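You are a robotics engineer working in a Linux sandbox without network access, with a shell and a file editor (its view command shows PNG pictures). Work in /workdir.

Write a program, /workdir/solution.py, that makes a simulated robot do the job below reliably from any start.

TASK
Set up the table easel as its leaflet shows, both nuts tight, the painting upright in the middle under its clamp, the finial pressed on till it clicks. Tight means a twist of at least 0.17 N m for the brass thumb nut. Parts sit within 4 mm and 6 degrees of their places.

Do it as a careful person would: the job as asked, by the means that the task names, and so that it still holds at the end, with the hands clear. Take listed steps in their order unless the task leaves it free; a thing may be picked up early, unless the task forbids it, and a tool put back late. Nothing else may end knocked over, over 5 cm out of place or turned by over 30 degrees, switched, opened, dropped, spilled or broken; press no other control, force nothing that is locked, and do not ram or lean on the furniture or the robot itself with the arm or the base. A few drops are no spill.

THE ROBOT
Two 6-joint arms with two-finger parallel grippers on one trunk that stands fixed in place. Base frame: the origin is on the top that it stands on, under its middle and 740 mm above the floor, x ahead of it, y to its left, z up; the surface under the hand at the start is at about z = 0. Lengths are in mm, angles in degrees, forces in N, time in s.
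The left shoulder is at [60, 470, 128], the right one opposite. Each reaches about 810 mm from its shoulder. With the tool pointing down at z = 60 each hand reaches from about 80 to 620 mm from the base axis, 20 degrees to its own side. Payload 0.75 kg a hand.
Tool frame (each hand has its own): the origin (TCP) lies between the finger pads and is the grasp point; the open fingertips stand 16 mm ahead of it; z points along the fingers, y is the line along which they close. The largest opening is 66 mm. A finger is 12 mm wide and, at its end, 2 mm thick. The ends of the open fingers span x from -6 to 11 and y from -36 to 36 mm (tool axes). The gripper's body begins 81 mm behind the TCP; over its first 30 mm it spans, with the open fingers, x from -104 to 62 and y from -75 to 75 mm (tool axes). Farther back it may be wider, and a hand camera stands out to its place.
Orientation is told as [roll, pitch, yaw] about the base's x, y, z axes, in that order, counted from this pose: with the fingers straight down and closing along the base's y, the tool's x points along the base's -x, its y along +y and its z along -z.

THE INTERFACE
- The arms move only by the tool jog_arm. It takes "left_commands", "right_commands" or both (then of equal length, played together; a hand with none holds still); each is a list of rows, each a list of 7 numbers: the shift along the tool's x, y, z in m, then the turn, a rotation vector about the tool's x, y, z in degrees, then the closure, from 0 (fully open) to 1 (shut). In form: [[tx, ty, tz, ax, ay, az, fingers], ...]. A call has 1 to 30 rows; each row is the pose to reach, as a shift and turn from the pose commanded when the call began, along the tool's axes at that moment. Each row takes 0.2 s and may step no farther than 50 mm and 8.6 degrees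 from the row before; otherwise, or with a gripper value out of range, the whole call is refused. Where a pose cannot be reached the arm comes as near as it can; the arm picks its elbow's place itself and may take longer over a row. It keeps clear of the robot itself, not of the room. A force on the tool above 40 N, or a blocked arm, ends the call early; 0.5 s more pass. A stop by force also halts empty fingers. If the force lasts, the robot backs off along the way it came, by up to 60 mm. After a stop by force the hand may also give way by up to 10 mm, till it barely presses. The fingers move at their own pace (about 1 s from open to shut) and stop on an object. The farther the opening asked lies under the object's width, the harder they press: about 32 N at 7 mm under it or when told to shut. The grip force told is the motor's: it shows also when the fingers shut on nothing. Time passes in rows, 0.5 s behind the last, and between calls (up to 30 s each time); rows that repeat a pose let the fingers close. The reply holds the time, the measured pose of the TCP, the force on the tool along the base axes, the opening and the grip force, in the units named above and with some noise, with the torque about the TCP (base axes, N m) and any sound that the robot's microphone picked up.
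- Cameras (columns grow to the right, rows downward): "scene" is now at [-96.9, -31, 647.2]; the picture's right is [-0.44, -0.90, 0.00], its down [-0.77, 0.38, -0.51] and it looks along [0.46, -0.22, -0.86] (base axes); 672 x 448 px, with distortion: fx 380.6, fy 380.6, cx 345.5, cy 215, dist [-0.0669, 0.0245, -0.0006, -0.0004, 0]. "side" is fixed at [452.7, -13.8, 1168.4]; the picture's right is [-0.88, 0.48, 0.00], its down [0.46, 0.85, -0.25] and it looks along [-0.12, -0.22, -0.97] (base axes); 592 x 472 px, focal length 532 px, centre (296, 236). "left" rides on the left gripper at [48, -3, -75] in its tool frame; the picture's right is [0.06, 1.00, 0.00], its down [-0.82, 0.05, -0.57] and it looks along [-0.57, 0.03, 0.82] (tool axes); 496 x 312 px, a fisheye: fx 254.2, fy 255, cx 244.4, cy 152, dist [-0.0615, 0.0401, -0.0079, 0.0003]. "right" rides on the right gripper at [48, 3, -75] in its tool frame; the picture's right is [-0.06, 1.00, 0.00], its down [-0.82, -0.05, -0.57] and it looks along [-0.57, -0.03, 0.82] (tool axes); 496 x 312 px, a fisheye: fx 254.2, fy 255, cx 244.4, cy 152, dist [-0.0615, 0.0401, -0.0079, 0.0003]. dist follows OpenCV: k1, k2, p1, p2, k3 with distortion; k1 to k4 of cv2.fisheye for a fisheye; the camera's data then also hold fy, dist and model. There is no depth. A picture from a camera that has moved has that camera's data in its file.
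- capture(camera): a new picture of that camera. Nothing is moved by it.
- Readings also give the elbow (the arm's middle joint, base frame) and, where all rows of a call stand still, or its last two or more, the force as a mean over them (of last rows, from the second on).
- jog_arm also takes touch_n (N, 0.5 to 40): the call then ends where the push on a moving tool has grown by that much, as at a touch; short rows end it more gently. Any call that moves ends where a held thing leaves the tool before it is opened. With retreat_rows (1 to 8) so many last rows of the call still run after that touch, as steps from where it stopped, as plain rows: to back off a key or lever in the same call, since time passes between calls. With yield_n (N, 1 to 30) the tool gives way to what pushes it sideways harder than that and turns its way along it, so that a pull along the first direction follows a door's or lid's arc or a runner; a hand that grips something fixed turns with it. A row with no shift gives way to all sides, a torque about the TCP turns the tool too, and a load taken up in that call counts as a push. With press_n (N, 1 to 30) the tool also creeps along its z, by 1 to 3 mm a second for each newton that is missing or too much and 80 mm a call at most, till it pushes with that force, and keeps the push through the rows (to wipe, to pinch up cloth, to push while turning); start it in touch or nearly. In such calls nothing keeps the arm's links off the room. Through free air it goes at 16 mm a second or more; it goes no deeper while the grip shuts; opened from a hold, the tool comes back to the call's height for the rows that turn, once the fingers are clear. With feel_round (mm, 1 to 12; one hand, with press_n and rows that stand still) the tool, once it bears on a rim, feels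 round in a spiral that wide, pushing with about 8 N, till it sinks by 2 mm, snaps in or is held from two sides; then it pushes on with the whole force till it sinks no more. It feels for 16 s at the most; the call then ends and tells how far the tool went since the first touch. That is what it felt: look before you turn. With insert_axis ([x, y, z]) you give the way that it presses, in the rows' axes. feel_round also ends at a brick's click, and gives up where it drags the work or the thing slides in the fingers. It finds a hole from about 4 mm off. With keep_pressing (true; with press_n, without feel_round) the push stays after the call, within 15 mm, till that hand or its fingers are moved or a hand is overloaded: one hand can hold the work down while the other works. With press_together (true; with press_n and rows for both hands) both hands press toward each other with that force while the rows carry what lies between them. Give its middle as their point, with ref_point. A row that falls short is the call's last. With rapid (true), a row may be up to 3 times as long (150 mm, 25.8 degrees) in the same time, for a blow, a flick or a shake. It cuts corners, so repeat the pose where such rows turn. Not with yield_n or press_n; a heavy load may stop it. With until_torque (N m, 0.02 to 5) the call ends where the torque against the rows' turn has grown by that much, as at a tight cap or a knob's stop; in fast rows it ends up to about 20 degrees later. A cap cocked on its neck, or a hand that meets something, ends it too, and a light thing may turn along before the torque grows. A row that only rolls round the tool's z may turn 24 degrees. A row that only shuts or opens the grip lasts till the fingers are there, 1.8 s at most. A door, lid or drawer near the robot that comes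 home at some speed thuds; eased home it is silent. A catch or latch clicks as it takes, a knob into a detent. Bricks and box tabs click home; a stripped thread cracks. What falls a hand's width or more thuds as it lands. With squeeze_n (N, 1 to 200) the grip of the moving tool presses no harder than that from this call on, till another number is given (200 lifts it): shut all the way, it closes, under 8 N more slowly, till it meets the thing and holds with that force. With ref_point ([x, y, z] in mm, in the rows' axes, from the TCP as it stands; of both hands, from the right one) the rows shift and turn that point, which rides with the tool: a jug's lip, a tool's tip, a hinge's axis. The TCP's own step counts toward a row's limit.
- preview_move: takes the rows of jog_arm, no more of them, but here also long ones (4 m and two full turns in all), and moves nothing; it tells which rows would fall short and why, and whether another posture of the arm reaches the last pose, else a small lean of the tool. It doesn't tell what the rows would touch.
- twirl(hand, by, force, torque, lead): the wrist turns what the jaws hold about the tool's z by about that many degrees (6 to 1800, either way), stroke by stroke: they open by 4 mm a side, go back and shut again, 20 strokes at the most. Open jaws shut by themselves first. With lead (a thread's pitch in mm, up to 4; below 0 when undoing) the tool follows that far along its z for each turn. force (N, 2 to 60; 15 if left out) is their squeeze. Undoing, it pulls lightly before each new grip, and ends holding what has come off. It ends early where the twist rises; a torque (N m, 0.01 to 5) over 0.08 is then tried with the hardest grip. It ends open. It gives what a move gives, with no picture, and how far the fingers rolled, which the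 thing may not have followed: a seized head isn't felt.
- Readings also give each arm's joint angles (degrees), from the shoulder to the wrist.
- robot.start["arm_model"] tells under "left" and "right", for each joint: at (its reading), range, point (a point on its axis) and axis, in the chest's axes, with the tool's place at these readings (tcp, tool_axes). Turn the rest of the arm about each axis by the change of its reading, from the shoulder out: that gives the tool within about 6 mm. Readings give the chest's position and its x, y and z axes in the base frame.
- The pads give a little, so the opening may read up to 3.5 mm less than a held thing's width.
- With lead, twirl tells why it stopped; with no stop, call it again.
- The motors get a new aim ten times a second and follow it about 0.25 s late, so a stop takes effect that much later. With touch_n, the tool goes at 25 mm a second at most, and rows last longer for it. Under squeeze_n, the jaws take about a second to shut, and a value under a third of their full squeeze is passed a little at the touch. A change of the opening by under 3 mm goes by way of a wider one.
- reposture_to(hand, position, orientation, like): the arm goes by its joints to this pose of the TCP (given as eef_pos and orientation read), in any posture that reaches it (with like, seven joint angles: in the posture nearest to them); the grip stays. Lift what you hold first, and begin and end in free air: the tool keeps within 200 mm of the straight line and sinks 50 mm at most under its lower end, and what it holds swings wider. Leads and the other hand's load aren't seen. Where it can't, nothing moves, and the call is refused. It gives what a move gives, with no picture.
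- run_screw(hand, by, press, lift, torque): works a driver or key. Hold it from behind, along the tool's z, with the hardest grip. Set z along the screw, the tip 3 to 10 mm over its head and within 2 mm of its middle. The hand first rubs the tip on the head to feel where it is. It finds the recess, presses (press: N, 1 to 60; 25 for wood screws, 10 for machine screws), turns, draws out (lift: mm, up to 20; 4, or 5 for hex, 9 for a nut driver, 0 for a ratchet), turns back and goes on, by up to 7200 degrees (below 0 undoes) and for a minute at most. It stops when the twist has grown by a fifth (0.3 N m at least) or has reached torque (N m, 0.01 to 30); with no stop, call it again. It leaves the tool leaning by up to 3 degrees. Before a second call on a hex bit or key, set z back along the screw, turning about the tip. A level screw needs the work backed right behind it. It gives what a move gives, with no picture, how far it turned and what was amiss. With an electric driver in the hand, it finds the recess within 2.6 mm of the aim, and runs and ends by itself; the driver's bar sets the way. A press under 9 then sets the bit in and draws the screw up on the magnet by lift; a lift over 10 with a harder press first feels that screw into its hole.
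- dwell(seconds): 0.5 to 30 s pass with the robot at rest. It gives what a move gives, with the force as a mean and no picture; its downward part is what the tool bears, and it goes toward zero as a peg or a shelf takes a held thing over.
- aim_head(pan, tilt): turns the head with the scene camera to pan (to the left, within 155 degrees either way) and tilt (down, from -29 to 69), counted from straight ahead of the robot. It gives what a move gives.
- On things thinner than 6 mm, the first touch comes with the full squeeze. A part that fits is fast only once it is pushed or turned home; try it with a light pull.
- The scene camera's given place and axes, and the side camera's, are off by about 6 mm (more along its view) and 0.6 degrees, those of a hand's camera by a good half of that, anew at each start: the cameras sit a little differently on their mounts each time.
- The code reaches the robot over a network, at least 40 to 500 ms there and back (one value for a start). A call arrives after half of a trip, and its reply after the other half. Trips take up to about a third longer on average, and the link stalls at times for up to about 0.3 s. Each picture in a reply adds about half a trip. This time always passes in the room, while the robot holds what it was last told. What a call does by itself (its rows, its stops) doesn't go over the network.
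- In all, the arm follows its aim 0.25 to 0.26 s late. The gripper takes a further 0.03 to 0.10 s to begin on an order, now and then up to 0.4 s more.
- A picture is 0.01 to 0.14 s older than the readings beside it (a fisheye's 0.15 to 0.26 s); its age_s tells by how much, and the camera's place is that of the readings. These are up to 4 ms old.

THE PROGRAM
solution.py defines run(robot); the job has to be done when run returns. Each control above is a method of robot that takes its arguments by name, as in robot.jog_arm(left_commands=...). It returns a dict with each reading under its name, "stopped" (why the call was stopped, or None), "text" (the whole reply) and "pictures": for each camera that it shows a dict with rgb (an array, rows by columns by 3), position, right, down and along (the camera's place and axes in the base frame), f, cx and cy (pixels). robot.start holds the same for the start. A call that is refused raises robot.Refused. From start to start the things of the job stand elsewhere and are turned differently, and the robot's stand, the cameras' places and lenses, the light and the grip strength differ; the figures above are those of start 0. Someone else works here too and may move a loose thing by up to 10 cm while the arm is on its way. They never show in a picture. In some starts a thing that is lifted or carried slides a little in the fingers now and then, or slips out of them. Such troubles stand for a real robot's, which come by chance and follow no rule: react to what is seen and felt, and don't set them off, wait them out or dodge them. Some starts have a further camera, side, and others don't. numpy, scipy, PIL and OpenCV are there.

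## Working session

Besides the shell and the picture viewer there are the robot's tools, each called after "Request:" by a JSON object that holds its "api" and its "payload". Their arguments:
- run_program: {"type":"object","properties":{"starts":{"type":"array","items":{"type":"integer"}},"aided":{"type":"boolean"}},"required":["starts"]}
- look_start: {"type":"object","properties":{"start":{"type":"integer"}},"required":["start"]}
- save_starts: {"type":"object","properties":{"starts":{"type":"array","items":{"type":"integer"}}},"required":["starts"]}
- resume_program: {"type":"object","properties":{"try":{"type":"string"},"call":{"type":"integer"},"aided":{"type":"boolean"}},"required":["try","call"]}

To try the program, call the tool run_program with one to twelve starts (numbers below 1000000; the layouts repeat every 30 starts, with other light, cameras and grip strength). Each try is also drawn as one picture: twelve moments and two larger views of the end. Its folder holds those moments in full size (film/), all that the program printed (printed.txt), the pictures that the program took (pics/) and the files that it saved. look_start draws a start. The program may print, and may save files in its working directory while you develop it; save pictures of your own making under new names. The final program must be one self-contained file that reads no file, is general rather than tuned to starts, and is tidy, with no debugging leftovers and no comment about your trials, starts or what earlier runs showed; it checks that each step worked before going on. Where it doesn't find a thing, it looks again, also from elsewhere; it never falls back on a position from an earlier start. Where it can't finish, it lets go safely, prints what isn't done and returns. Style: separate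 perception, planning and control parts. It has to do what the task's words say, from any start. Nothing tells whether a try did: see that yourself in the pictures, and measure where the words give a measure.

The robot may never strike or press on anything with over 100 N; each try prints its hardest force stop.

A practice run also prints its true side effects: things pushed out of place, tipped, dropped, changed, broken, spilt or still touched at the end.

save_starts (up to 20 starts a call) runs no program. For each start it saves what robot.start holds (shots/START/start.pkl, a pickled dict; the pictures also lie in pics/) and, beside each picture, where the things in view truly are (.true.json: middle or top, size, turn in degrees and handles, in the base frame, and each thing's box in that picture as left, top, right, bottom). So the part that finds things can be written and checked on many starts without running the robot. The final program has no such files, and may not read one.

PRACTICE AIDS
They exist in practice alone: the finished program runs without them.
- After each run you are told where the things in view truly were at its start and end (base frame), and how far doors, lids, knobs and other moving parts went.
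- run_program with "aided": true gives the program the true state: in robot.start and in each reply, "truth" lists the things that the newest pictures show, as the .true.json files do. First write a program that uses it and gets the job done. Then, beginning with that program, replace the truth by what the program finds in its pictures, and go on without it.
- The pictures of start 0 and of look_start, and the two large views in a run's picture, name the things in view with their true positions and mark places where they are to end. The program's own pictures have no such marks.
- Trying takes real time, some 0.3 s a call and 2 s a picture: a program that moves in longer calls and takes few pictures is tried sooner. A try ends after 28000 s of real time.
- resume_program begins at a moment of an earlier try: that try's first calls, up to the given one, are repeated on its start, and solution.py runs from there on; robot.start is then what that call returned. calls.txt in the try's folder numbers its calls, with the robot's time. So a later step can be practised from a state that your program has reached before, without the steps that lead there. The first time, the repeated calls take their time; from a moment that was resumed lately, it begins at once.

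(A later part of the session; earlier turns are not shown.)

Request:
{"api": "run_program", "payload": {"starts": [121,139,146,129,133,124,125,138,130,147]}}

```text
start 121: the program ran to its end; ended at 1226 s after 676 calls; force stops 0; side effects: none; picture: runs/043_start121/film.png
truly, at the start (base frame, mm): easel base middle [242.0, -230.0, 28.0], turned -90.0 degrees; easel post middle [336.0, -410.0, 84.0], turned -84.0 degrees; square collar middle [392.0, -129.0, 11.0], turned -105.0 degrees; easel post middle [390.0, -405.0, 84.0], turned -84.0 degrees; square collar middle [375.0, -31.0, 11.0], turned -89.0 degrees; canvas ledge middle [181.0, 13.0, 8.0], turned -99.0 degrees; head rail middle [308.0, 8.0, 7.0], turned -89.0 degrees; easel mast middle [445.0, -399.0, 106.0], turned -84.0 degrees; tulip painting middle [454.0, -27.0, 83.0], turned -107.0 degrees; canvas clamp middle [376.0, 73.0, 10.0], turned -113.0 degrees; water dipper middle [398.0, -504.0, 19.0], turned -84.0 degrees; short round brush middle [241.0, -420.0, 70.0], turned -84.0 degrees; short round brush middle [286.0, -415.0, 70.0], turned -84.0 degrees; brass thumb nut middle [294.0, -526.0, 7.0], turned -27.0 degrees; brass thumb nut middle [175.0, -471.0, 7.0], turned 9.0 degrees; wooden finial middle [348.0, -482.0, 11.0], turned 0.0 degrees
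truly, at the end (base frame, mm): easel base middle [242.0, -230.0, 28.0], turned -90.0 degrees; easel post middle [274.0, -180.0, 105.0], turned -1.0 degrees; square collar middle [267.0, -280.0, 63.0], turned -90.0 degrees; easel post middle [274.0, -280.0, 105.0], turned -1.0 degrees; square collar middle [267.0, -180.0, 63.0], turned -91.0 degrees; canvas ledge middle [259.0, -229.0, 83.0], turned -90.0 degrees; head rail middle [285.0, -230.0, 162.0], turned -90.0 degrees; easel mast middle [289.0, -229.0, 177.0], turned 90.0 degrees; tulip painting middle [264.0, -229.0, 161.0], turned -90.0 degrees; canvas clamp middle [289.0, -229.0, 236.0], turned -90.0 degrees; water dipper middle [190.0, -154.0, 31.0], turned 59.0 degrees; short round brush middle [377.0, -384.0, 64.0], turned 39.0 degrees; short round brush middle [285.0, -415.0, 70.0], turned -84.0 degrees; brass thumb nut middle [288.0, -180.0, 176.0], turned 165.0 degrees; brass thumb nut middle [288.0, -280.0, 176.0], turned 83.0 degrees; wooden finial middle [308.0, -229.0, 276.0], turned -52.0 degrees
cpu 210

start 139: the program ran to its end; ended at 917 s after 469 calls; force stops 1, the hardest at 52 N; side effects: none; picture: runs/043_start139/film.png
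truly, at the start (base frame, mm): easel base middle [317.0, -223.0, 28.0], turned -95.0 degrees; easel post middle [348.0, -405.0, 84.0], turned -84.0 degrees; square collar middle [464.0, -84.0, 11.0], turned -93.0 degrees; easel post middle [403.0, -399.0, 84.0], turned -84.0 degrees; square collar middle [369.0, 13.0, 11.0], turned -94.0 degrees; canvas ledge middle [194.0, 27.0, 8.0], turned -94.0 degrees; head rail middle [318.0, -13.0, 7.0], turned -86.0 degrees; easel mast middle [457.0, -393.0, 106.0], turned -84.0 degrees; tulip painting middle [496.0, 48.0, 83.0], turned -67.0 degrees; canvas clamp middle [380.0, 97.0, 10.0], turned -102.0 degrees; water dipper middle [462.0, -491.0, 19.0], turned -64.0 degrees; short round brush middle [254.0, -415.0, 70.0], turned -84.0 degrees; short round brush middle [298.0, -410.0, 70.0], turned -84.0 degrees; brass thumb nut middle [135.0, -360.0, 7.0], turned -14.0 degrees; brass thumb nut middle [176.0, -445.0, 7.0], turned 4.0 degrees; wooden finial middle [252.0, -532.0, 11.0], turned 6.0 degrees
truly, at the end (base frame, mm): easel base middle [317.0, -223.0, 28.0], turned -95.0 degrees; easel post middle [354.0, -176.0, 105.0], turned 174.0 degrees; square collar middle [337.0, -275.0, 63.0], turned -95.0 degrees; easel post middle [345.0, -275.0, 105.0], turned -96.0 degrees; square collar middle [347.0, -175.0, 63.0], turned -96.0 degrees; canvas ledge middle [334.0, -224.0, 83.0], turned -95.0 degrees; head rail middle [360.0, -227.0, 162.0], turned -95.0 degrees; easel mast middle [473.0, -392.0, 106.0], turned -83.0 degrees; tulip painting middle [496.0, 48.0, 83.0], turned -67.0 degrees; canvas clamp middle [380.0, 97.0, 10.0], turned -102.0 degrees; water dipper middle [462.0, -491.0, 19.0], turned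 -64.0 degrees; short round brush middle [266.0, -418.0, 70.0], turned -79.0 degrees; short round brush middle [308.0, -412.0, 70.0], turned -83.0 degrees; brass thumb nut middle [367.0, -177.0, 176.0], turned 169.0 degrees; brass thumb nut middle [357.0, -277.0, 176.0], turned -114.0 degrees; wooden finial middle [252.0, -532.0, 11.0], turned 6.0 degrees
cpu 187

start 146: the program ran to its end; ended at 867 s after 397 calls; force stops 0; side effects: none; picture: runs/043_start146/film.png
truly, at the start (base frame, mm): easel base middle [329.0, -222.0, 28.0], turned -85.0 degrees; easel post middle [357.0, -397.0, 84.0], turned -93.0 degrees; square collar middle [482.0, -154.0, 11.0], turned -72.0 degrees; easel post middle [412.0, -400.0, 84.0], turned -93.0 degrees; square collar middle [374.0, 25.0, 11.0], turned -88.0 degrees; canvas ledge middle [219.0, 32.0, 8.0], turned -67.0 degrees; head rail middle [317.0, 11.0, 7.0], turned -96.0 degrees; easel mast middle [467.0, -403.0, 106.0], turned -93.0 degrees; tulip painting middle [457.0, -7.0, 83.0], turned -91.0 degrees; canvas clamp middle [386.0, 109.0, 10.0], turned -75.0 degrees; water dipper middle [414.0, -525.0, 19.0], turned -90.0 degrees; short round brush middle [262.0, -392.0, 70.0], turned -93.0 degrees; short round brush middle [307.0, -395.0, 70.0], turned -93.0 degrees; brass thumb nut middle [194.0, -373.0, 7.0], turned -10.0 degrees; brass thumb nut middle [171.0, -421.0, 7.0], turned 3.0 degrees; wooden finial middle [437.0, -463.0, 11.0], turned 2.0 degrees
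truly, at the end (base frame, mm): easel base middle [329.0, -222.0, 28.0], turned -85.0 degrees; easel post middle [357.0, -168.0, 105.0], turned 95.0 degrees; square collar middle [359.0, -269.0, 63.0], turned 5.0 degrees; easel post middle [366.0, -267.0, 105.0], turned -84.0 degrees; square collar middle [349.0, -169.0, 63.0], turned -86.0 degrees; canvas ledge middle [347.0, -219.0, 83.0], turned -85.0 degrees; head rail middle [373.0, -216.0, 163.0], turned -84.0 degrees; easel mast middle [467.0, -403.0, 106.0], turned -93.0 degrees; tulip painting middle [457.0, -7.0, 83.0], turned -91.0 degrees; canvas clamp middle [386.0, 109.0, 10.0], turned -75.0 degrees; water dipper middle [414.0, -525.0, 19.0], turned -90.0 degrees; short round brush middle [381.0, -376.0, 61.0], turned -79.0 degrees; short round brush middle [308.0, -395.0, 70.0], turned -93.0 degrees; brass thumb nut middle [370.0, -165.0, 176.0], turned 163.0 degrees; brass thumb nut middle [171.0, -421.0, 7.0], turned 3.0 degrees; wooden finial middle [437.0, -463.0, 11.0], turned 2.0 degrees
cpu 261

start 129: the program ran to its end; ended at 1739 s after 973 calls; force stops 0; side effects: none; picture: runs/043_start129/film.png
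truly, at the start (base frame, mm): easel base middle [339.0, -219.0, 28.0], turned -89.0 degrees; easel post middle [276.0, -395.0, 84.0], turned -93.0 degrees; square collar middle [496.0, -164.0, 11.0], turned -87.0 degrees; easel post middle [331.0, -398.0, 84.0], turned -93.0 degrees; square collar middle [412.0, -24.0, 11.0], turned -77.0 degrees; canvas ledge middle [210.0, 1.0, 8.0], turned -104.0 degrees; head rail middle [303.0, -1.0, 7.0], turned -91.0 degrees; easel mast middle [386.0, -401.0, 106.0], turned -93.0 degrees; tulip painting middle [519.0, 30.0, 83.0], turned -112.0 degrees; canvas clamp middle [358.0, 113.0, 10.0], turned -67.0 degrees; water dipper middle [463.0, -405.0, 19.0], turned -63.0 degrees; short round brush middle [181.0, -389.0, 70.0], turned -93.0 degrees; short round brush middle [226.0, -392.0, 70.0], turned -93.0 degrees; brass thumb nut middle [242.0, -529.0, 7.0], turned 15.0 degrees; brass thumb nut middle [182.0, -501.0, 7.0], turned 12.0 degrees; wooden finial middle [435.0, -466.0, 11.0], turned -8.0 degrees
truly, at the end (base frame, mm): easel base middle [337.0, -221.0, 28.0], turned -90.0 degrees; easel post middle [370.0, -172.0, 105.0], turned 89.0 degrees; square collar middle [361.0, -271.0, 63.0], turned 180.0 degrees; easel post middle [369.0, -271.0, 105.0], turned -91.0 degrees; square collar middle [362.0, -171.0, 63.0], turned -90.0 degrees; canvas ledge middle [354.0, -221.0, 83.0], turned -90.0 degrees; head rail middle [381.0, -221.0, 162.0], turned -90.0 degrees; easel mast middle [384.0, -221.0, 177.0], turned -90.0 degrees; tulip painting middle [360.0, -219.0, 161.0], turned -90.0 degrees; canvas clamp middle [384.0, -220.0, 236.0], turned -90.0 degrees; water dipper middle [285.0, -146.0, 31.0],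 turned -19.0 degrees; short round brush middle [276.0, -289.0, 70.0], turned 44.0 degrees; short round brush middle [226.0, -392.0, 70.0], turned -94.0 degrees; brass thumb nut middle [383.0, -172.0, 176.0], turned -115.0 degrees; brass thumb nut middle [383.0, -271.0, 176.0], turned 127.0 degrees; wooden finial middle [403.0, -221.0, 275.0], turned 133.0 degrees
cpu 223

start 133: the program ran to its end; ended at 1244 s after 687 calls; force stops 0; side effects: none; picture: runs/043_start133/film.png
truly, at the start (base frame, mm): easel base middle [260.0, -155.0, 28.0], turned -88.0 degrees; easel post middle [256.0, -345.0, 84.0], turned -96.0 degrees; square collar middle [378.0, -108.0, 11.0], turned -88.0 degrees; easel post middle [311.0, -350.0, 84.0], turned -96.0 degrees; square collar middle [380.0, -16.0, 11.0], turned -81.0 degrees; canvas ledge middle [200.0, 92.0, 8.0], turned -59.0 degrees; head rail middle [301.0, 78.0, 7.0], turned -96.0 degrees; easel mast middle [366.0, -355.0, 106.0], turned -96.0 degrees; tulip painting middle [456.0, -42.0, 83.0], turned -109.0 degrees; canvas clamp middle [434.0, 115.0, 10.0], turned -122.0 degrees; water dipper middle [399.0, -453.0, 19.0], turned -105.0 degrees; short round brush middle [162.0, -335.0, 70.0], turned -96.0 degrees; short round brush middle [207.0, -340.0, 70.0], turned -96.0 degrees; brass thumb nut middle [176.0, -465.0, 7.0], turned -30.0 degrees; brass thumb nut middle [248.0, -461.0, 7.0], turned -17.0 degrees; wooden finial middle [440.0, -319.0, 11.0], turned -16.0 degrees
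truly, at the end (base frame, mm): easel base middle [260.0, -155.0, 28.0], turned -88.0 degrees; easel post middle [295.0, -204.0, 105.0], turned -179.0 degrees; square collar middle [287.0, -204.0, 63.0], turned -178.0 degrees; easel post middle [292.0, -104.0, 105.0], turned 2.0 degrees; square collar middle [284.0, -104.0, 63.0], turned -88.0 degrees; canvas ledge middle [278.0, -154.0, 83.0], turned -88.0 degrees; head rail middle [304.0, -154.0, 162.0], turned -88.0 degrees; easel mast middle [308.0, -153.0, 177.0], turned 92.0 degrees; tulip painting middle [283.0, -153.0, 161.0], turned -89.0 degrees; canvas clamp middle [308.0, -153.0, 236.0], turned -88.0 degrees; water dipper middle [206.0, -81.0, 31.0], turned 53.0 degrees; short round brush middle [202.0, -225.0, 70.0], turned -66.0 degrees; short round brush middle [227.0, -252.0, 70.0], turned -159.0 degrees; brass thumb nut middle [308.0, -203.0, 176.0], turned -152.0 degrees; brass thumb nut middle [305.0, -104.0, 176.0], turned 29.0 degrees; wooden finial middle [327.0, -153.0, 275.0], turned -46.0 degrees
cpu 164

start 124: the program ran to its end; ended at 1375 s after 764 calls; force stops 0; side effects: none; picture: runs/043_start124/film.png
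truly, at the start (base frame, mm): easel base middle [297.0, -220.0, 28.0], turned -80.0 degrees; easel post middle [325.0, -415.0, 84.0], turned -92.0 degrees; square collar middle [439.0, -135.0, 11.0], turned -114.0 degrees; easel post middle [380.0, -417.0, 84.0], turned -92.0 degrees; square collar middle [380.0, 22.0, 11.0], turned -56.0 degrees; canvas ledge middle [117.0, -40.0, 8.0], turned -78.0 degrees; head rail middle [316.0, 19.0, 7.0], turned -100.0 degrees; easel mast middle [435.0, -419.0, 106.0], turned -92.0 degrees; tulip painting middle [512.0, 2.0, 83.0], turned -111.0 degrees; canvas clamp middle [392.0, 115.0, 10.0], turned -111.0 degrees; water dipper middle [451.0, -490.0, 19.0], turned -74.0 degrees; short round brush middle [230.0, -411.0, 70.0], turned -92.0 degrees; short round brush middle [275.0, -413.0, 70.0], turned -92.0 degrees; brass thumb nut middle [148.0, -346.0, 7.0], turned 31.0 degrees; brass thumb nut middle [284.0, -521.0, 7.0], turned 4.0 degrees; wooden finial middle [359.0, -487.0, 11.0], turned -27.0 degrees
truly, at the end (base frame, mm): easel base middle [297.0, -220.0, 28.0], turned -80.0 degrees; easel post middle [320.0, -166.0, 105.0], turned 99.0 degrees; square collar middle [313.0, -167.0, 63.0], turned -81.0 degrees; easel post middle [337.0, -264.0, 105.0], turned -81.0 degrees; square collar middle [330.0, -265.0, 63.0], turned -80.0 degrees; canvas ledge middle [314.0, -217.0, 83.0], turned -80.0 degrees; head rail middle [340.0, -213.0, 162.0], turned -80.0 degrees; easel mast middle [343.0, -212.0, 177.0], turned 100.0 degrees; tulip painting middle [319.0, -217.0, 161.0], turned -80.0 degrees; canvas clamp middle [343.0, -213.0, 236.0], turned -80.0 degrees; water dipper middle [232.0, -155.0, 31.0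], turned 115.0 degrees; short round brush middle [249.0, -297.0, 70.0], turned -80.0 degrees; short round brush middle [273.0, -413.0, 70.0], turned -92.0 degrees; brass thumb nut middle [350.0, -262.0, 176.0], turned -134.0 degrees; brass thumb nut middle [334.0, -163.0, 176.0], turned 27.0 degrees; wooden finial middle [362.0, -209.0, 275.0], turned -85.0 degrees
cpu 282

start 125: the program ran to its end; ended at 1466 s after 688 calls; force stops 0; side effects: none; picture: runs/043_start125/film.png
truly, at the start (base frame, mm): easel base middle [249.0, -228.0, 28.0], turned -84.0 degrees; easel post middle [321.0, -411.0, 84.0], turned -93.0 degrees; square collar middle [355.0, -51.0, 11.0], turned -87.0 degrees; easel post middle [376.0, -414.0, 84.0], turned -93.0 degrees; square collar middle [371.0, 11.0, 11.0], turned -80.0 degrees; canvas ledge middle [164.0, 32.0, 8.0], turned -100.0 degrees; head rail middle [277.0, 11.0, 7.0], turned -105.0 degrees; easel mast middle [431.0, -416.0, 106.0], turned -93.0 degrees; tulip painting middle [455.0, -15.0, 83.0], turned -102.0 degrees; canvas clamp middle [379.0, 107.0, 10.0], turned -99.0 degrees; water dipper middle [319.0, -545.0, 19.0], turned -116.0 degrees; short round brush middle [227.0, -407.0, 70.0], turned -93.0 degrees; short round brush middle [272.0, -409.0, 70.0], turned -93.0 degrees; brass thumb nut middle [181.0, -477.0, 7.0], turned 7.0 degrees; brass thumb nut middle [232.0, -492.0, 7.0], turned -14.0 degrees; wooden finial middle [275.0, -489.0, 11.0], turned -3.0 degrees
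truly, at the end (base frame, mm): easel base middle [249.0, -228.0, 28.0], turned -84.0 degrees; easel post middle [276.0, -175.0, 105.0], turned 4.0 degrees; square collar middle [268.0, -175.0, 63.0], turned -85.0 degrees; easel post middle [286.0, -274.0, 105.0], turned -86.0 degrees; square collar middle [279.0, -275.0, 63.0], turned 6.0 degrees; canvas ledge middle [266.0, -226.0, 83.0], turned -84.0 degrees; head rail middle [291.0, -224.0, 162.0], turned -84.0 degrees; easel mast middle [294.0, -223.0, 177.0], turned -84.0 degrees; tulip painting middle [270.0, -226.0, 161.0], turned -85.0 degrees; canvas clamp middle [294.0, -223.0, 237.0], turned -84.0 degrees; water dipper middle [190.0, -158.0, 31.0], turned 18.0 degrees; short round brush middle [196.0, -301.0, 70.0], turned 76.0 degrees; short round brush middle [272.0, -408.0, 70.0], turned -93.0 degrees; brass thumb nut middle [299.0, -273.0, 176.0], turned 31.0 degrees; brass thumb nut middle [288.0, -173.0, 176.0], turned 23.0 degrees; wooden finial middle [313.0, -221.0, 276.0], turned -41.0 degrees
cpu 408

start 138: the program ran to its end; ended at 1431 s after 770 calls; force stops 0; side effects: none; picture: runs/043_start138/film.png
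truly, at the start (base frame, mm): easel base middle [329.0, -213.0, 28.0], turned -92.0 degrees; easel post middle [302.0, -410.0, 84.0], turned -89.0 degrees; square collar middle [465.0, -83.0, 11.0], turned -66.0 degrees; easel post middle [357.0, -409.0, 84.0], turned -89.0 degrees; square collar middle [416.0, 20.0, 11.0], turned -62.0 degrees; canvas ledge middle [188.0, 0.0, 8.0], turned -99.0 degrees; head rail middle [287.0, 3.0, 7.0], turned -88.0 degrees; easel mast middle [412.0, -408.0, 106.0], turned -89.0 degrees; tulip painting middle [566.0, -22.0, 83.0], turned -61.0 degrees; canvas clamp middle [437.0, 107.0, 10.0], turned -55.0 degrees; water dipper middle [387.0, -545.0, 19.0], turned -119.0 degrees; short round brush middle [207.0, -411.0, 70.0], turned -89.0 degrees; short round brush middle [252.0, -410.0, 70.0], turned -89.0 degrees; brass thumb nut middle [189.0, -489.0, 7.0], turned -15.0 degrees; brass thumb nut middle [235.0, -506.0, 7.0], turned 25.0 degrees; wooden finial middle [435.0, -481.0, 11.0], turned -23.0 degrees
truly, at the end (base frame, mm): easel base middle [330.0, -213.0, 28.0], turned -92.0 degrees; easel post middle [365.0, -165.0, 105.0], turned 177.0 degrees; square collar middle [353.0, -264.0, 63.0], turned -93.0 degrees; easel post middle [361.0, -264.0, 105.0], turned -93.0 degrees; square collar middle [357.0, -164.0, 63.0], turned -93.0 degrees; canvas ledge middle [348.0, -214.0, 83.0], turned -92.0 degrees; head rail middle [374.0, -215.0, 162.0], turned -92.0 degrees; easel mast middle [377.0, -215.0, 177.0], turned -92.0 degrees; tulip painting middle [353.0, -216.0, 161.0], turned -92.0 degrees; canvas clamp middle [377.0, -215.0, 236.0], turned -92.0 degrees; water dipper middle [281.0, -135.0, 31.0],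 turned -99.0 degrees; short round brush middle [208.0, -411.0, 70.0], turned -89.0 degrees; short round brush middle [253.0, -410.0, 70.0], turned -89.0 degrees; brass thumb nut middle [374.0, -265.0, 176.0], turned -132.0 degrees; brass thumb nut middle [379.0, -165.0, 176.0], turned -63.0 degrees; wooden finial middle [397.0, -216.0, 275.0], turned -9.0 degrees
cpu 174

start 130: the program ran to its end; ended at 1467 s after 853 calls; force stops 0; side effects: none; picture: runs/043_start130/film.png
truly, at the start (base frame, mm): easel base middle [333.0, -156.0, 28.0], turned -88.0 degrees; easel post middle [237.0, -355.0, 84.0], turned -83.0 degrees; square collar middle [455.0, -37.0, 11.0], turned -103.0 degrees; easel post middle [292.0, -348.0, 84.0], turned -83.0 degrees; square collar middle [355.0, 75.0, 11.0], turned -82.0 degrees; canvas ledge middle [113.0, -43.0, 8.0], turned -87.0 degrees; head rail middle [266.0, 72.0, 7.0], turned -120.0 degrees; easel mast middle [346.0, -342.0, 106.0], turned -83.0 degrees; tulip painting middle [520.0, 58.0, 83.0], turned -79.0 degrees; canvas clamp middle [375.0, 167.0, 10.0], turned -56.0 degrees; water dipper middle [441.0, -429.0, 19.0], turned -88.0 degrees; short round brush middle [143.0, -366.0, 70.0], turned -83.0 degrees; short round brush middle [188.0, -360.0, 70.0], turned -83.0 degrees; brass thumb nut middle [236.0, -463.0, 7.0], turned -12.0 degrees; brass thumb nut middle [298.0, -475.0, 7.0], turned 13.0 degrees; wooden finial middle [426.0, -319.0, 11.0], turned 0.0 degrees
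truly, at the end (base frame, mm): easel base middle [333.0, -156.0, 28.0], turned -88.0 degrees; easel post middle [367.0, -205.0, 105.0], turned 2.0 degrees; square collar middle [359.0, -205.0, 63.0], turned -178.0 degrees; easel post middle [363.0, -105.0, 105.0], turned -88.0 degrees; square collar middle [355.0, -105.0, 63.0], turned -178.0 degrees; canvas ledge middle [350.0, -155.0, 83.0], turned -88.0 degrees; head rail middle [376.0, -154.0, 162.0], turned -88.0 degrees; easel mast middle [379.0, -154.0, 177.0], turned -88.0 degrees; tulip painting middle [355.0, -157.0, 161.0], turned -88.0 degrees; canvas clamp middle [380.0, -153.0, 236.0], turned -88.0 degrees; water dipper middle [277.0, -83.0, 31.0], turned -71.0 degrees; short round brush middle [275.0, -226.0, 70.0], turned -35.0 degrees; short round brush middle [300.0, -253.0, 70.0], turned 126.0 degrees; brass thumb nut middle [380.0, -204.0, 176.0], turned -149.0 degrees; brass thumb nut middle [376.0, -104.0, 176.0], turned -130.0 degrees; wooden finial middle [399.0, -153.0, 275.0], turned 25.0 degrees
cpu 164

start 147: the program ran to its end; ended at 1054 s after 619 calls; force stops 0; side effects: none; picture: runs/043_start147/film.png
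truly, at the start (base frame, mm): easel base middle [261.0, -221.0, 28.0], turned -73.0 degrees; easel post middle [312.0, -411.0, 84.0], turned -86.0 degrees; square collar middle [415.0, -77.0, 11.0], turned -105.0 degrees; easel post middle [367.0, -408.0, 84.0], turned -86.0 degrees; square collar middle [400.0, 16.0, 11.0], turned -84.0 degrees; canvas ledge middle [221.0, 32.0, 8.0], turned -115.0 degrees; head rail middle [321.0, 2.0, 7.0], turned -92.0 degrees; easel mast middle [422.0, -404.0, 106.0], turned -86.0 degrees; tulip painting middle [497.0, -21.0, 83.0], turned -65.0 degrees; canvas clamp middle [379.0, 95.0, 10.0], turned -95.0 degrees; water dipper middle [413.0, -503.0, 19.0], turned -84.0 degrees; short round brush middle [217.0, -418.0, 70.0], turned -86.0 degrees; short round brush middle [262.0, -415.0, 70.0], turned -86.0 degrees; brass thumb nut middle [201.0, -526.0, 7.0], turned -3.0 degrees; brass thumb nut middle [303.0, -503.0, 7.0], turned -8.0 degrees; wooden finial middle [360.0, -527.0, 11.0], turned 23.0 degrees
truly, at the end (base frame, mm): easel base middle [261.0, -221.0, 28.0], turned -73.0 degrees; easel post middle [277.0, -164.0, 105.0], turned 106.0 degrees; square collar middle [299.0, -262.0, 63.0], turned -163.0 degrees; easel post middle [307.0, -259.0, 105.0], turned -74.0 degrees; square collar middle [270.0, -166.0, 63.0], turned -74.0 degrees; canvas ledge middle [278.0, -216.0, 83.0], turned -73.0 degrees; head rail middle [302.0, -209.0, 162.0], turned -73.0 degrees; easel mast middle [305.0, -208.0, 177.0], turned 107.0 degrees; tulip painting middle [282.0, -216.0, 161.0], turned -73.0 degrees; canvas clamp middle [305.0, -207.0, 237.0], turned -73.0 degrees; water dipper middle [189.0, -165.0, 31.0],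 turned -61.0 degrees; short round brush middle [218.0, -417.0, 70.0], turned -86.0 degrees; short round brush middle [262.0, -414.0, 70.0], turned -86.0 degrees; brass thumb nut middle [319.0, -256.0, 176.0], turned 94.0 degrees; brass thumb nut middle [290.0, -160.0, 176.0], turned 4.0 degrees; wooden finial middle [323.0, -202.0, 276.0], turned 114.0 degrees
cpu 152
```

```bash
cd /workdir && python3 dev/sm.py 043 | cut -c1-900
```

```text
121 wall -640.0 25.0; 5:pecks3; 7:R-red; 7:R-nut; 9@474:THE FINGERS DIDN'T GET DOWN TO THE PAINTING; 10:LR-clamp; 13@620:THE RED BRUSH ISN'T WHERE IT WAS SEEN; 13@624:THE RED BRUSH ISN'T WHERE IT WAS SEEN; 13@657:NO GRASP WAS FOUND; 13@659:NO GRASP WAS FOUND; 13@663:NO GRASP WAS FOUND; 13@667:NO GRASP WAS FOUND; 13@671:NO GRASP WAS FOUND; 13@675:NO GRASP WAS FOUND; DONE 13 1226s
124 2@86:THE COLLAR ISN'T WHERE IT WAS SEEN; 4:pecks4; 5:slip@241; 5:pecks13; 7:high7.14; 9@536:THE FINGERS DIDN'T GET DOWN TO THE PAINTING; 10@577:THE FINGERS DIDN'T GET DOWN TO THE CLAMP; 10:LR-clamp; 14@720:THE BLUE BRUSH ISN'T WHERE IT WAS SEEN; 14@724:THE BLUE BRUSH ISN'T WHERE IT WAS SEEN; 14@745:NO GRASP WAS FOUND; 14@747:NO GRASP WAS FOUND; 14@751:NO GRASP WAS FOUND; 14@755:NO GRASP WAS FOUND; 14@759:NO GRASP WAS FOUND; 14@763:NO GRASP WAS FOUND; DONE 14 1376s
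125 0:high2.32; 4:slip@161; 7@298: right hand out of reach, approached as far as the arm can: ro; 7@299: right hand out of reach, approached as far as the arm can: ro; 7@299:THE FINGERS DIDN'T GET DOWN TO THE NUT; 7@304: right hand out of reach, approached as far as the arm can: ro; 7@304:THE ARM FELL SHORT; 7@310: right hand out of reach, approached as far as the arm can: ro; 7@310:THE ARM FELL SHORT; 7@316: right hand out of reach, approached as far as the arm can: ro; 7@316:THE ARM FELL SHORT; 7@322: right hand out of reach, approached as far as the arm can: ro; 7@325: right hand out of reach, approached as far as the arm can: ro; 7@326:THE FINGERS DIDN'T GET DOWN TO THE NUT; 7:R-red; 7@358: right hand out of reach, approached as far as the arm can: ro; 7@358:THE ARM FELL SHORT; 7:R-nut; 8:slip@469; 9@503:THE FINGERS DIDN'T GET DOWN TO THE PAINTING; 10:LR-clamp; 14@667:THE BLUE BRUSH 
129 5:slip@236; 5:pecks12; 6:high6.77; 7@388: right hand out of reach, approached as far as the arm can: ro; 7@391: right hand out of reach, approached as far as the arm can: ro; 7@392: right hand out of reach, approached as far as the arm can: ro; 7@392:THE FINGERS DIDN'T GET DOWN TO THE NUT; 7@397: right hand out of reach, approached as far as the arm can: ro; 7@397:THE ARM FELL SHORT; 7@403: right hand out of reach, approached as far as the arm can: ro; 7@415: right hand out of reach, approached as far as the arm can: ro; 7@432:THE ARM FELL SHORT; 7:high7.07; 8:pecks13; 9@628:THE FINGERS DIDN'T GET DOWN TO THE PAINTING; 9@637:THE FINGERS DIDN'T GET DOWN TO THE PAINTING; 11@704:THE FINIAL ISN'T WHERE IT WAS SEEN; 11:slip@723; 11@854:THE FINIAL DOESN'T GO IN; 11:pecks28; 14@944:THE BLUE BRUSH ISN'T WHERE IT WAS SEEN; 14@948:THE BLUE BRUSH ISN'T WHERE IT WAS SEEN; 14@952:NO GRASP WAS FOU
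130 rough [leaflet, ledge] wall -609.0 25.0; 0:pecks8; 5:slip@290; 5:pecks10; 6:high6.56; 7:high6.49; 9:L; 10:LR-clamp; 10:slip@633; 10@633:THE CLAMP CAN'T BE SEATED AS IT IS HELD; 10@634:THE CLAMP CAN'T BE SEATED AS IT IS HELD; 12@722:THE DIPPER WASN'T SEEN IN THE FINGERS; 12:slip@725; 12:slip@733; 13@744:THE ROBOT KEEPS ITS HAND OFF THE RED BRUSH; 13@754: right hand out of reach, approached as far as the arm can: ro; 13@755: right hand out of reach, approached as far as the arm can: ro; 13@756: right hand out of reach, approached as far as the arm can: ro; 13@757: right hand out of reach, approached as far as the arm can: ro; 13@758: right hand out of reach, approached as far as the arm can: ro; 13@759: right hand out of reach, approached as far as the arm can: ro; 14:slip@834; DONE 15 1467s; 14:pecks9
133 rough [leaflet] wall -608.0 8.0; 3@125:THE COLLAR ISN'T WHERE IT WAS SEEN; 5:pecks4; 7:high7.02; 9@472:THE FINGERS DIDN'T GET DOWN TO THE PAINTING; 9@487:THE EASEL ISN'T WHERE IT WAS SEEN; 9:pecks3; 10:LR-clamp; DONE 15 1244s
138 rough [stand] wall -650.0 8.0; 0:slip@51; 1:slip@84; 4:pecks5; 5:slip@250; 5:pecks8; 6:high6.91; 7@392:NO FREE WAY WAS FOUND; 7:high7.97; 7:high2.41; 9:L; 10:LR-clamp; 11:slip@643; 11:high2.63; 13@685:THE RED BRUSH ISN'T WHERE IT WAS SEEN; 13@689:THE RED BRUSH ISN'T WHERE IT WAS SEEN; 13@732:NO GRASP WAS FOUND; 13@761:NO GRASP WAS FOUND; 13@763:NO GRASP WAS FOUND; 13@765:NO GRASP WAS FOUND; 13@767:NO GRASP WAS FOUND; 13@769:NO GRASP WAS FOUND; DONE 13 1431s
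139 rough [leaflet] wall -653.0 8.0; 5:pecks3; 6:high6.37; 7@329:THE RED BRUSH ISN'T WHERE IT WAS SEEN; 7@333:THE RED BRUSH ISN'T WHERE IT WAS SEEN; 7@340: right hand out of reach, approached as far as the arm can: ro; 7@340:STOPPED IN ROW 10 (RIGHT HAND): THE FORCE ON THE TOO; 7@341:re_to stops so far: 1, the hardest at 52 N; 7@342: stops so far: 1, the hardest at 52 N; 7@344: stops so far: 1, the hardest at 52 N; 7@346: stops so far: 1, the hardest at 52 N; 7@348: stops so far: 1, the hardest at 52 N; 7@351: stops so far: 1, the hardest at 52 N; 7@352: stops so far: 1, the hardest at 52 N; 7@353: stops so far: 1, the hardest at 52 N; 7@354: stops so far: 1, the hardest at 52 N; 7@355: stops so far: 1, the hardest at 52 N; 7@356: stops so far: 1, the hardest at 52 N; 7@358: stops so far: 1, the hardest at 52 N; 7@359: stops so far: 1, the hardest at 52 N; 7@360: stops so far: 1, the har
146 rough [leaflet, head rail] wall -655.0 8.0; 4:pecks3; 6:high6.5; 7:R-red; 7@353: right hand out of reach, approached as far as the arm can: ro; 7@353:THE ARM FELL SHORT; 7@359: right hand out of reach, approached as far as the arm can: ro; 7@359:THE ARM FELL SHORT; 7@365: right hand out of reach, approached as far as the arm can: ro; 7@365:THE ARM FELL SHORT; 7@371: right hand out of reach, approached as far as the arm can: ro; 7@371:THE ARM FELL SHORT; 7@377: right hand out of reach, approached as far as the arm can: ro; 7@377:THE ARM FELL SHORT; 7@383: right hand out of reach, approached as far as the arm can: ro; 7@383:THE ARM FELL SHORT; 7@389: right hand out of reach, approached as far as the arm can: ro; 7@389:THE ARM FELL SHORT; 7@395: right hand out of reach, approached as far as the arm can: ro; 7@395:THE ARM FELL SHORT; DONE 7 867s
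147 7:high5.53; 9:L; 10:LR-clamp; 11:slip@532; 13@565:THE RED BRUSH ISN'T WHERE IT WAS SEEN; 13@569:THE RED BRUSH ISN'T WHERE IT WAS SEEN; 13@600:NO GRASP WAS FOUND; 13@602:NO GRASP WAS FOUND; 13@606:NO GRASP WAS FOUND; 13@610:NO GRASP WAS FOUND; 13@614:NO GRASP WAS FOUND; 13@618:NO GRASP WAS FOUND; DONE 13 1054s
```

```bash
cd /workdir && wc -l src/*.py && ls dev && ls runs | tail -15
```

```text
    10 src/p00_head.py
   312 src/p10_geometry.py
   120 src/p15_robot.py
   134 src/p20_parts.py
   272 src/p30_vision.py
   176 src/p32_find.py
    64 src/p35_calib.py
   160 src/p37_room.py
   341 src/p40_plan.py
   192 src/p50_arm.py
   154 src/p55_scout.py
   286 src/p60_fitter.py
   118 src/p70_job.py
  2339 total
__pycache__
cam.py
dm.py
dx.py
errdata.pkl
errfit0.py
errfit1.py
errfit2.py
errfit3.py
fing.pkl
fing0.py
fing1.py
fit_b.py
fit_c.py
fit_d.py
fr.py
fr2.py
fr3.py
gt.py
jq.py
kin.py
lg.sh
lib.py
lk.py
mk.sh
mk0.sh
mkm.sh
mos.py
mot.py
plot.py
rf.py
sm.py
surv.py
t_blind.py
t_col.py
t_dim.py
t_find.py
t_guard.py
t_held.py
t_nut.py
t_ped.py
t_plan.py
t_search.py
t_self.py
t_wall.py
t_why.py
tab.py
tab2.py
top.py
truth.py
why.py
wrap.py
zoom.py
038_start102
039_start108
040_start1
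041_start1
042_start121
043_start121
043_start124
043_start125
043_start129
043_start130
043_start133
043_start138
043_start139
043_start146
043_start147
```

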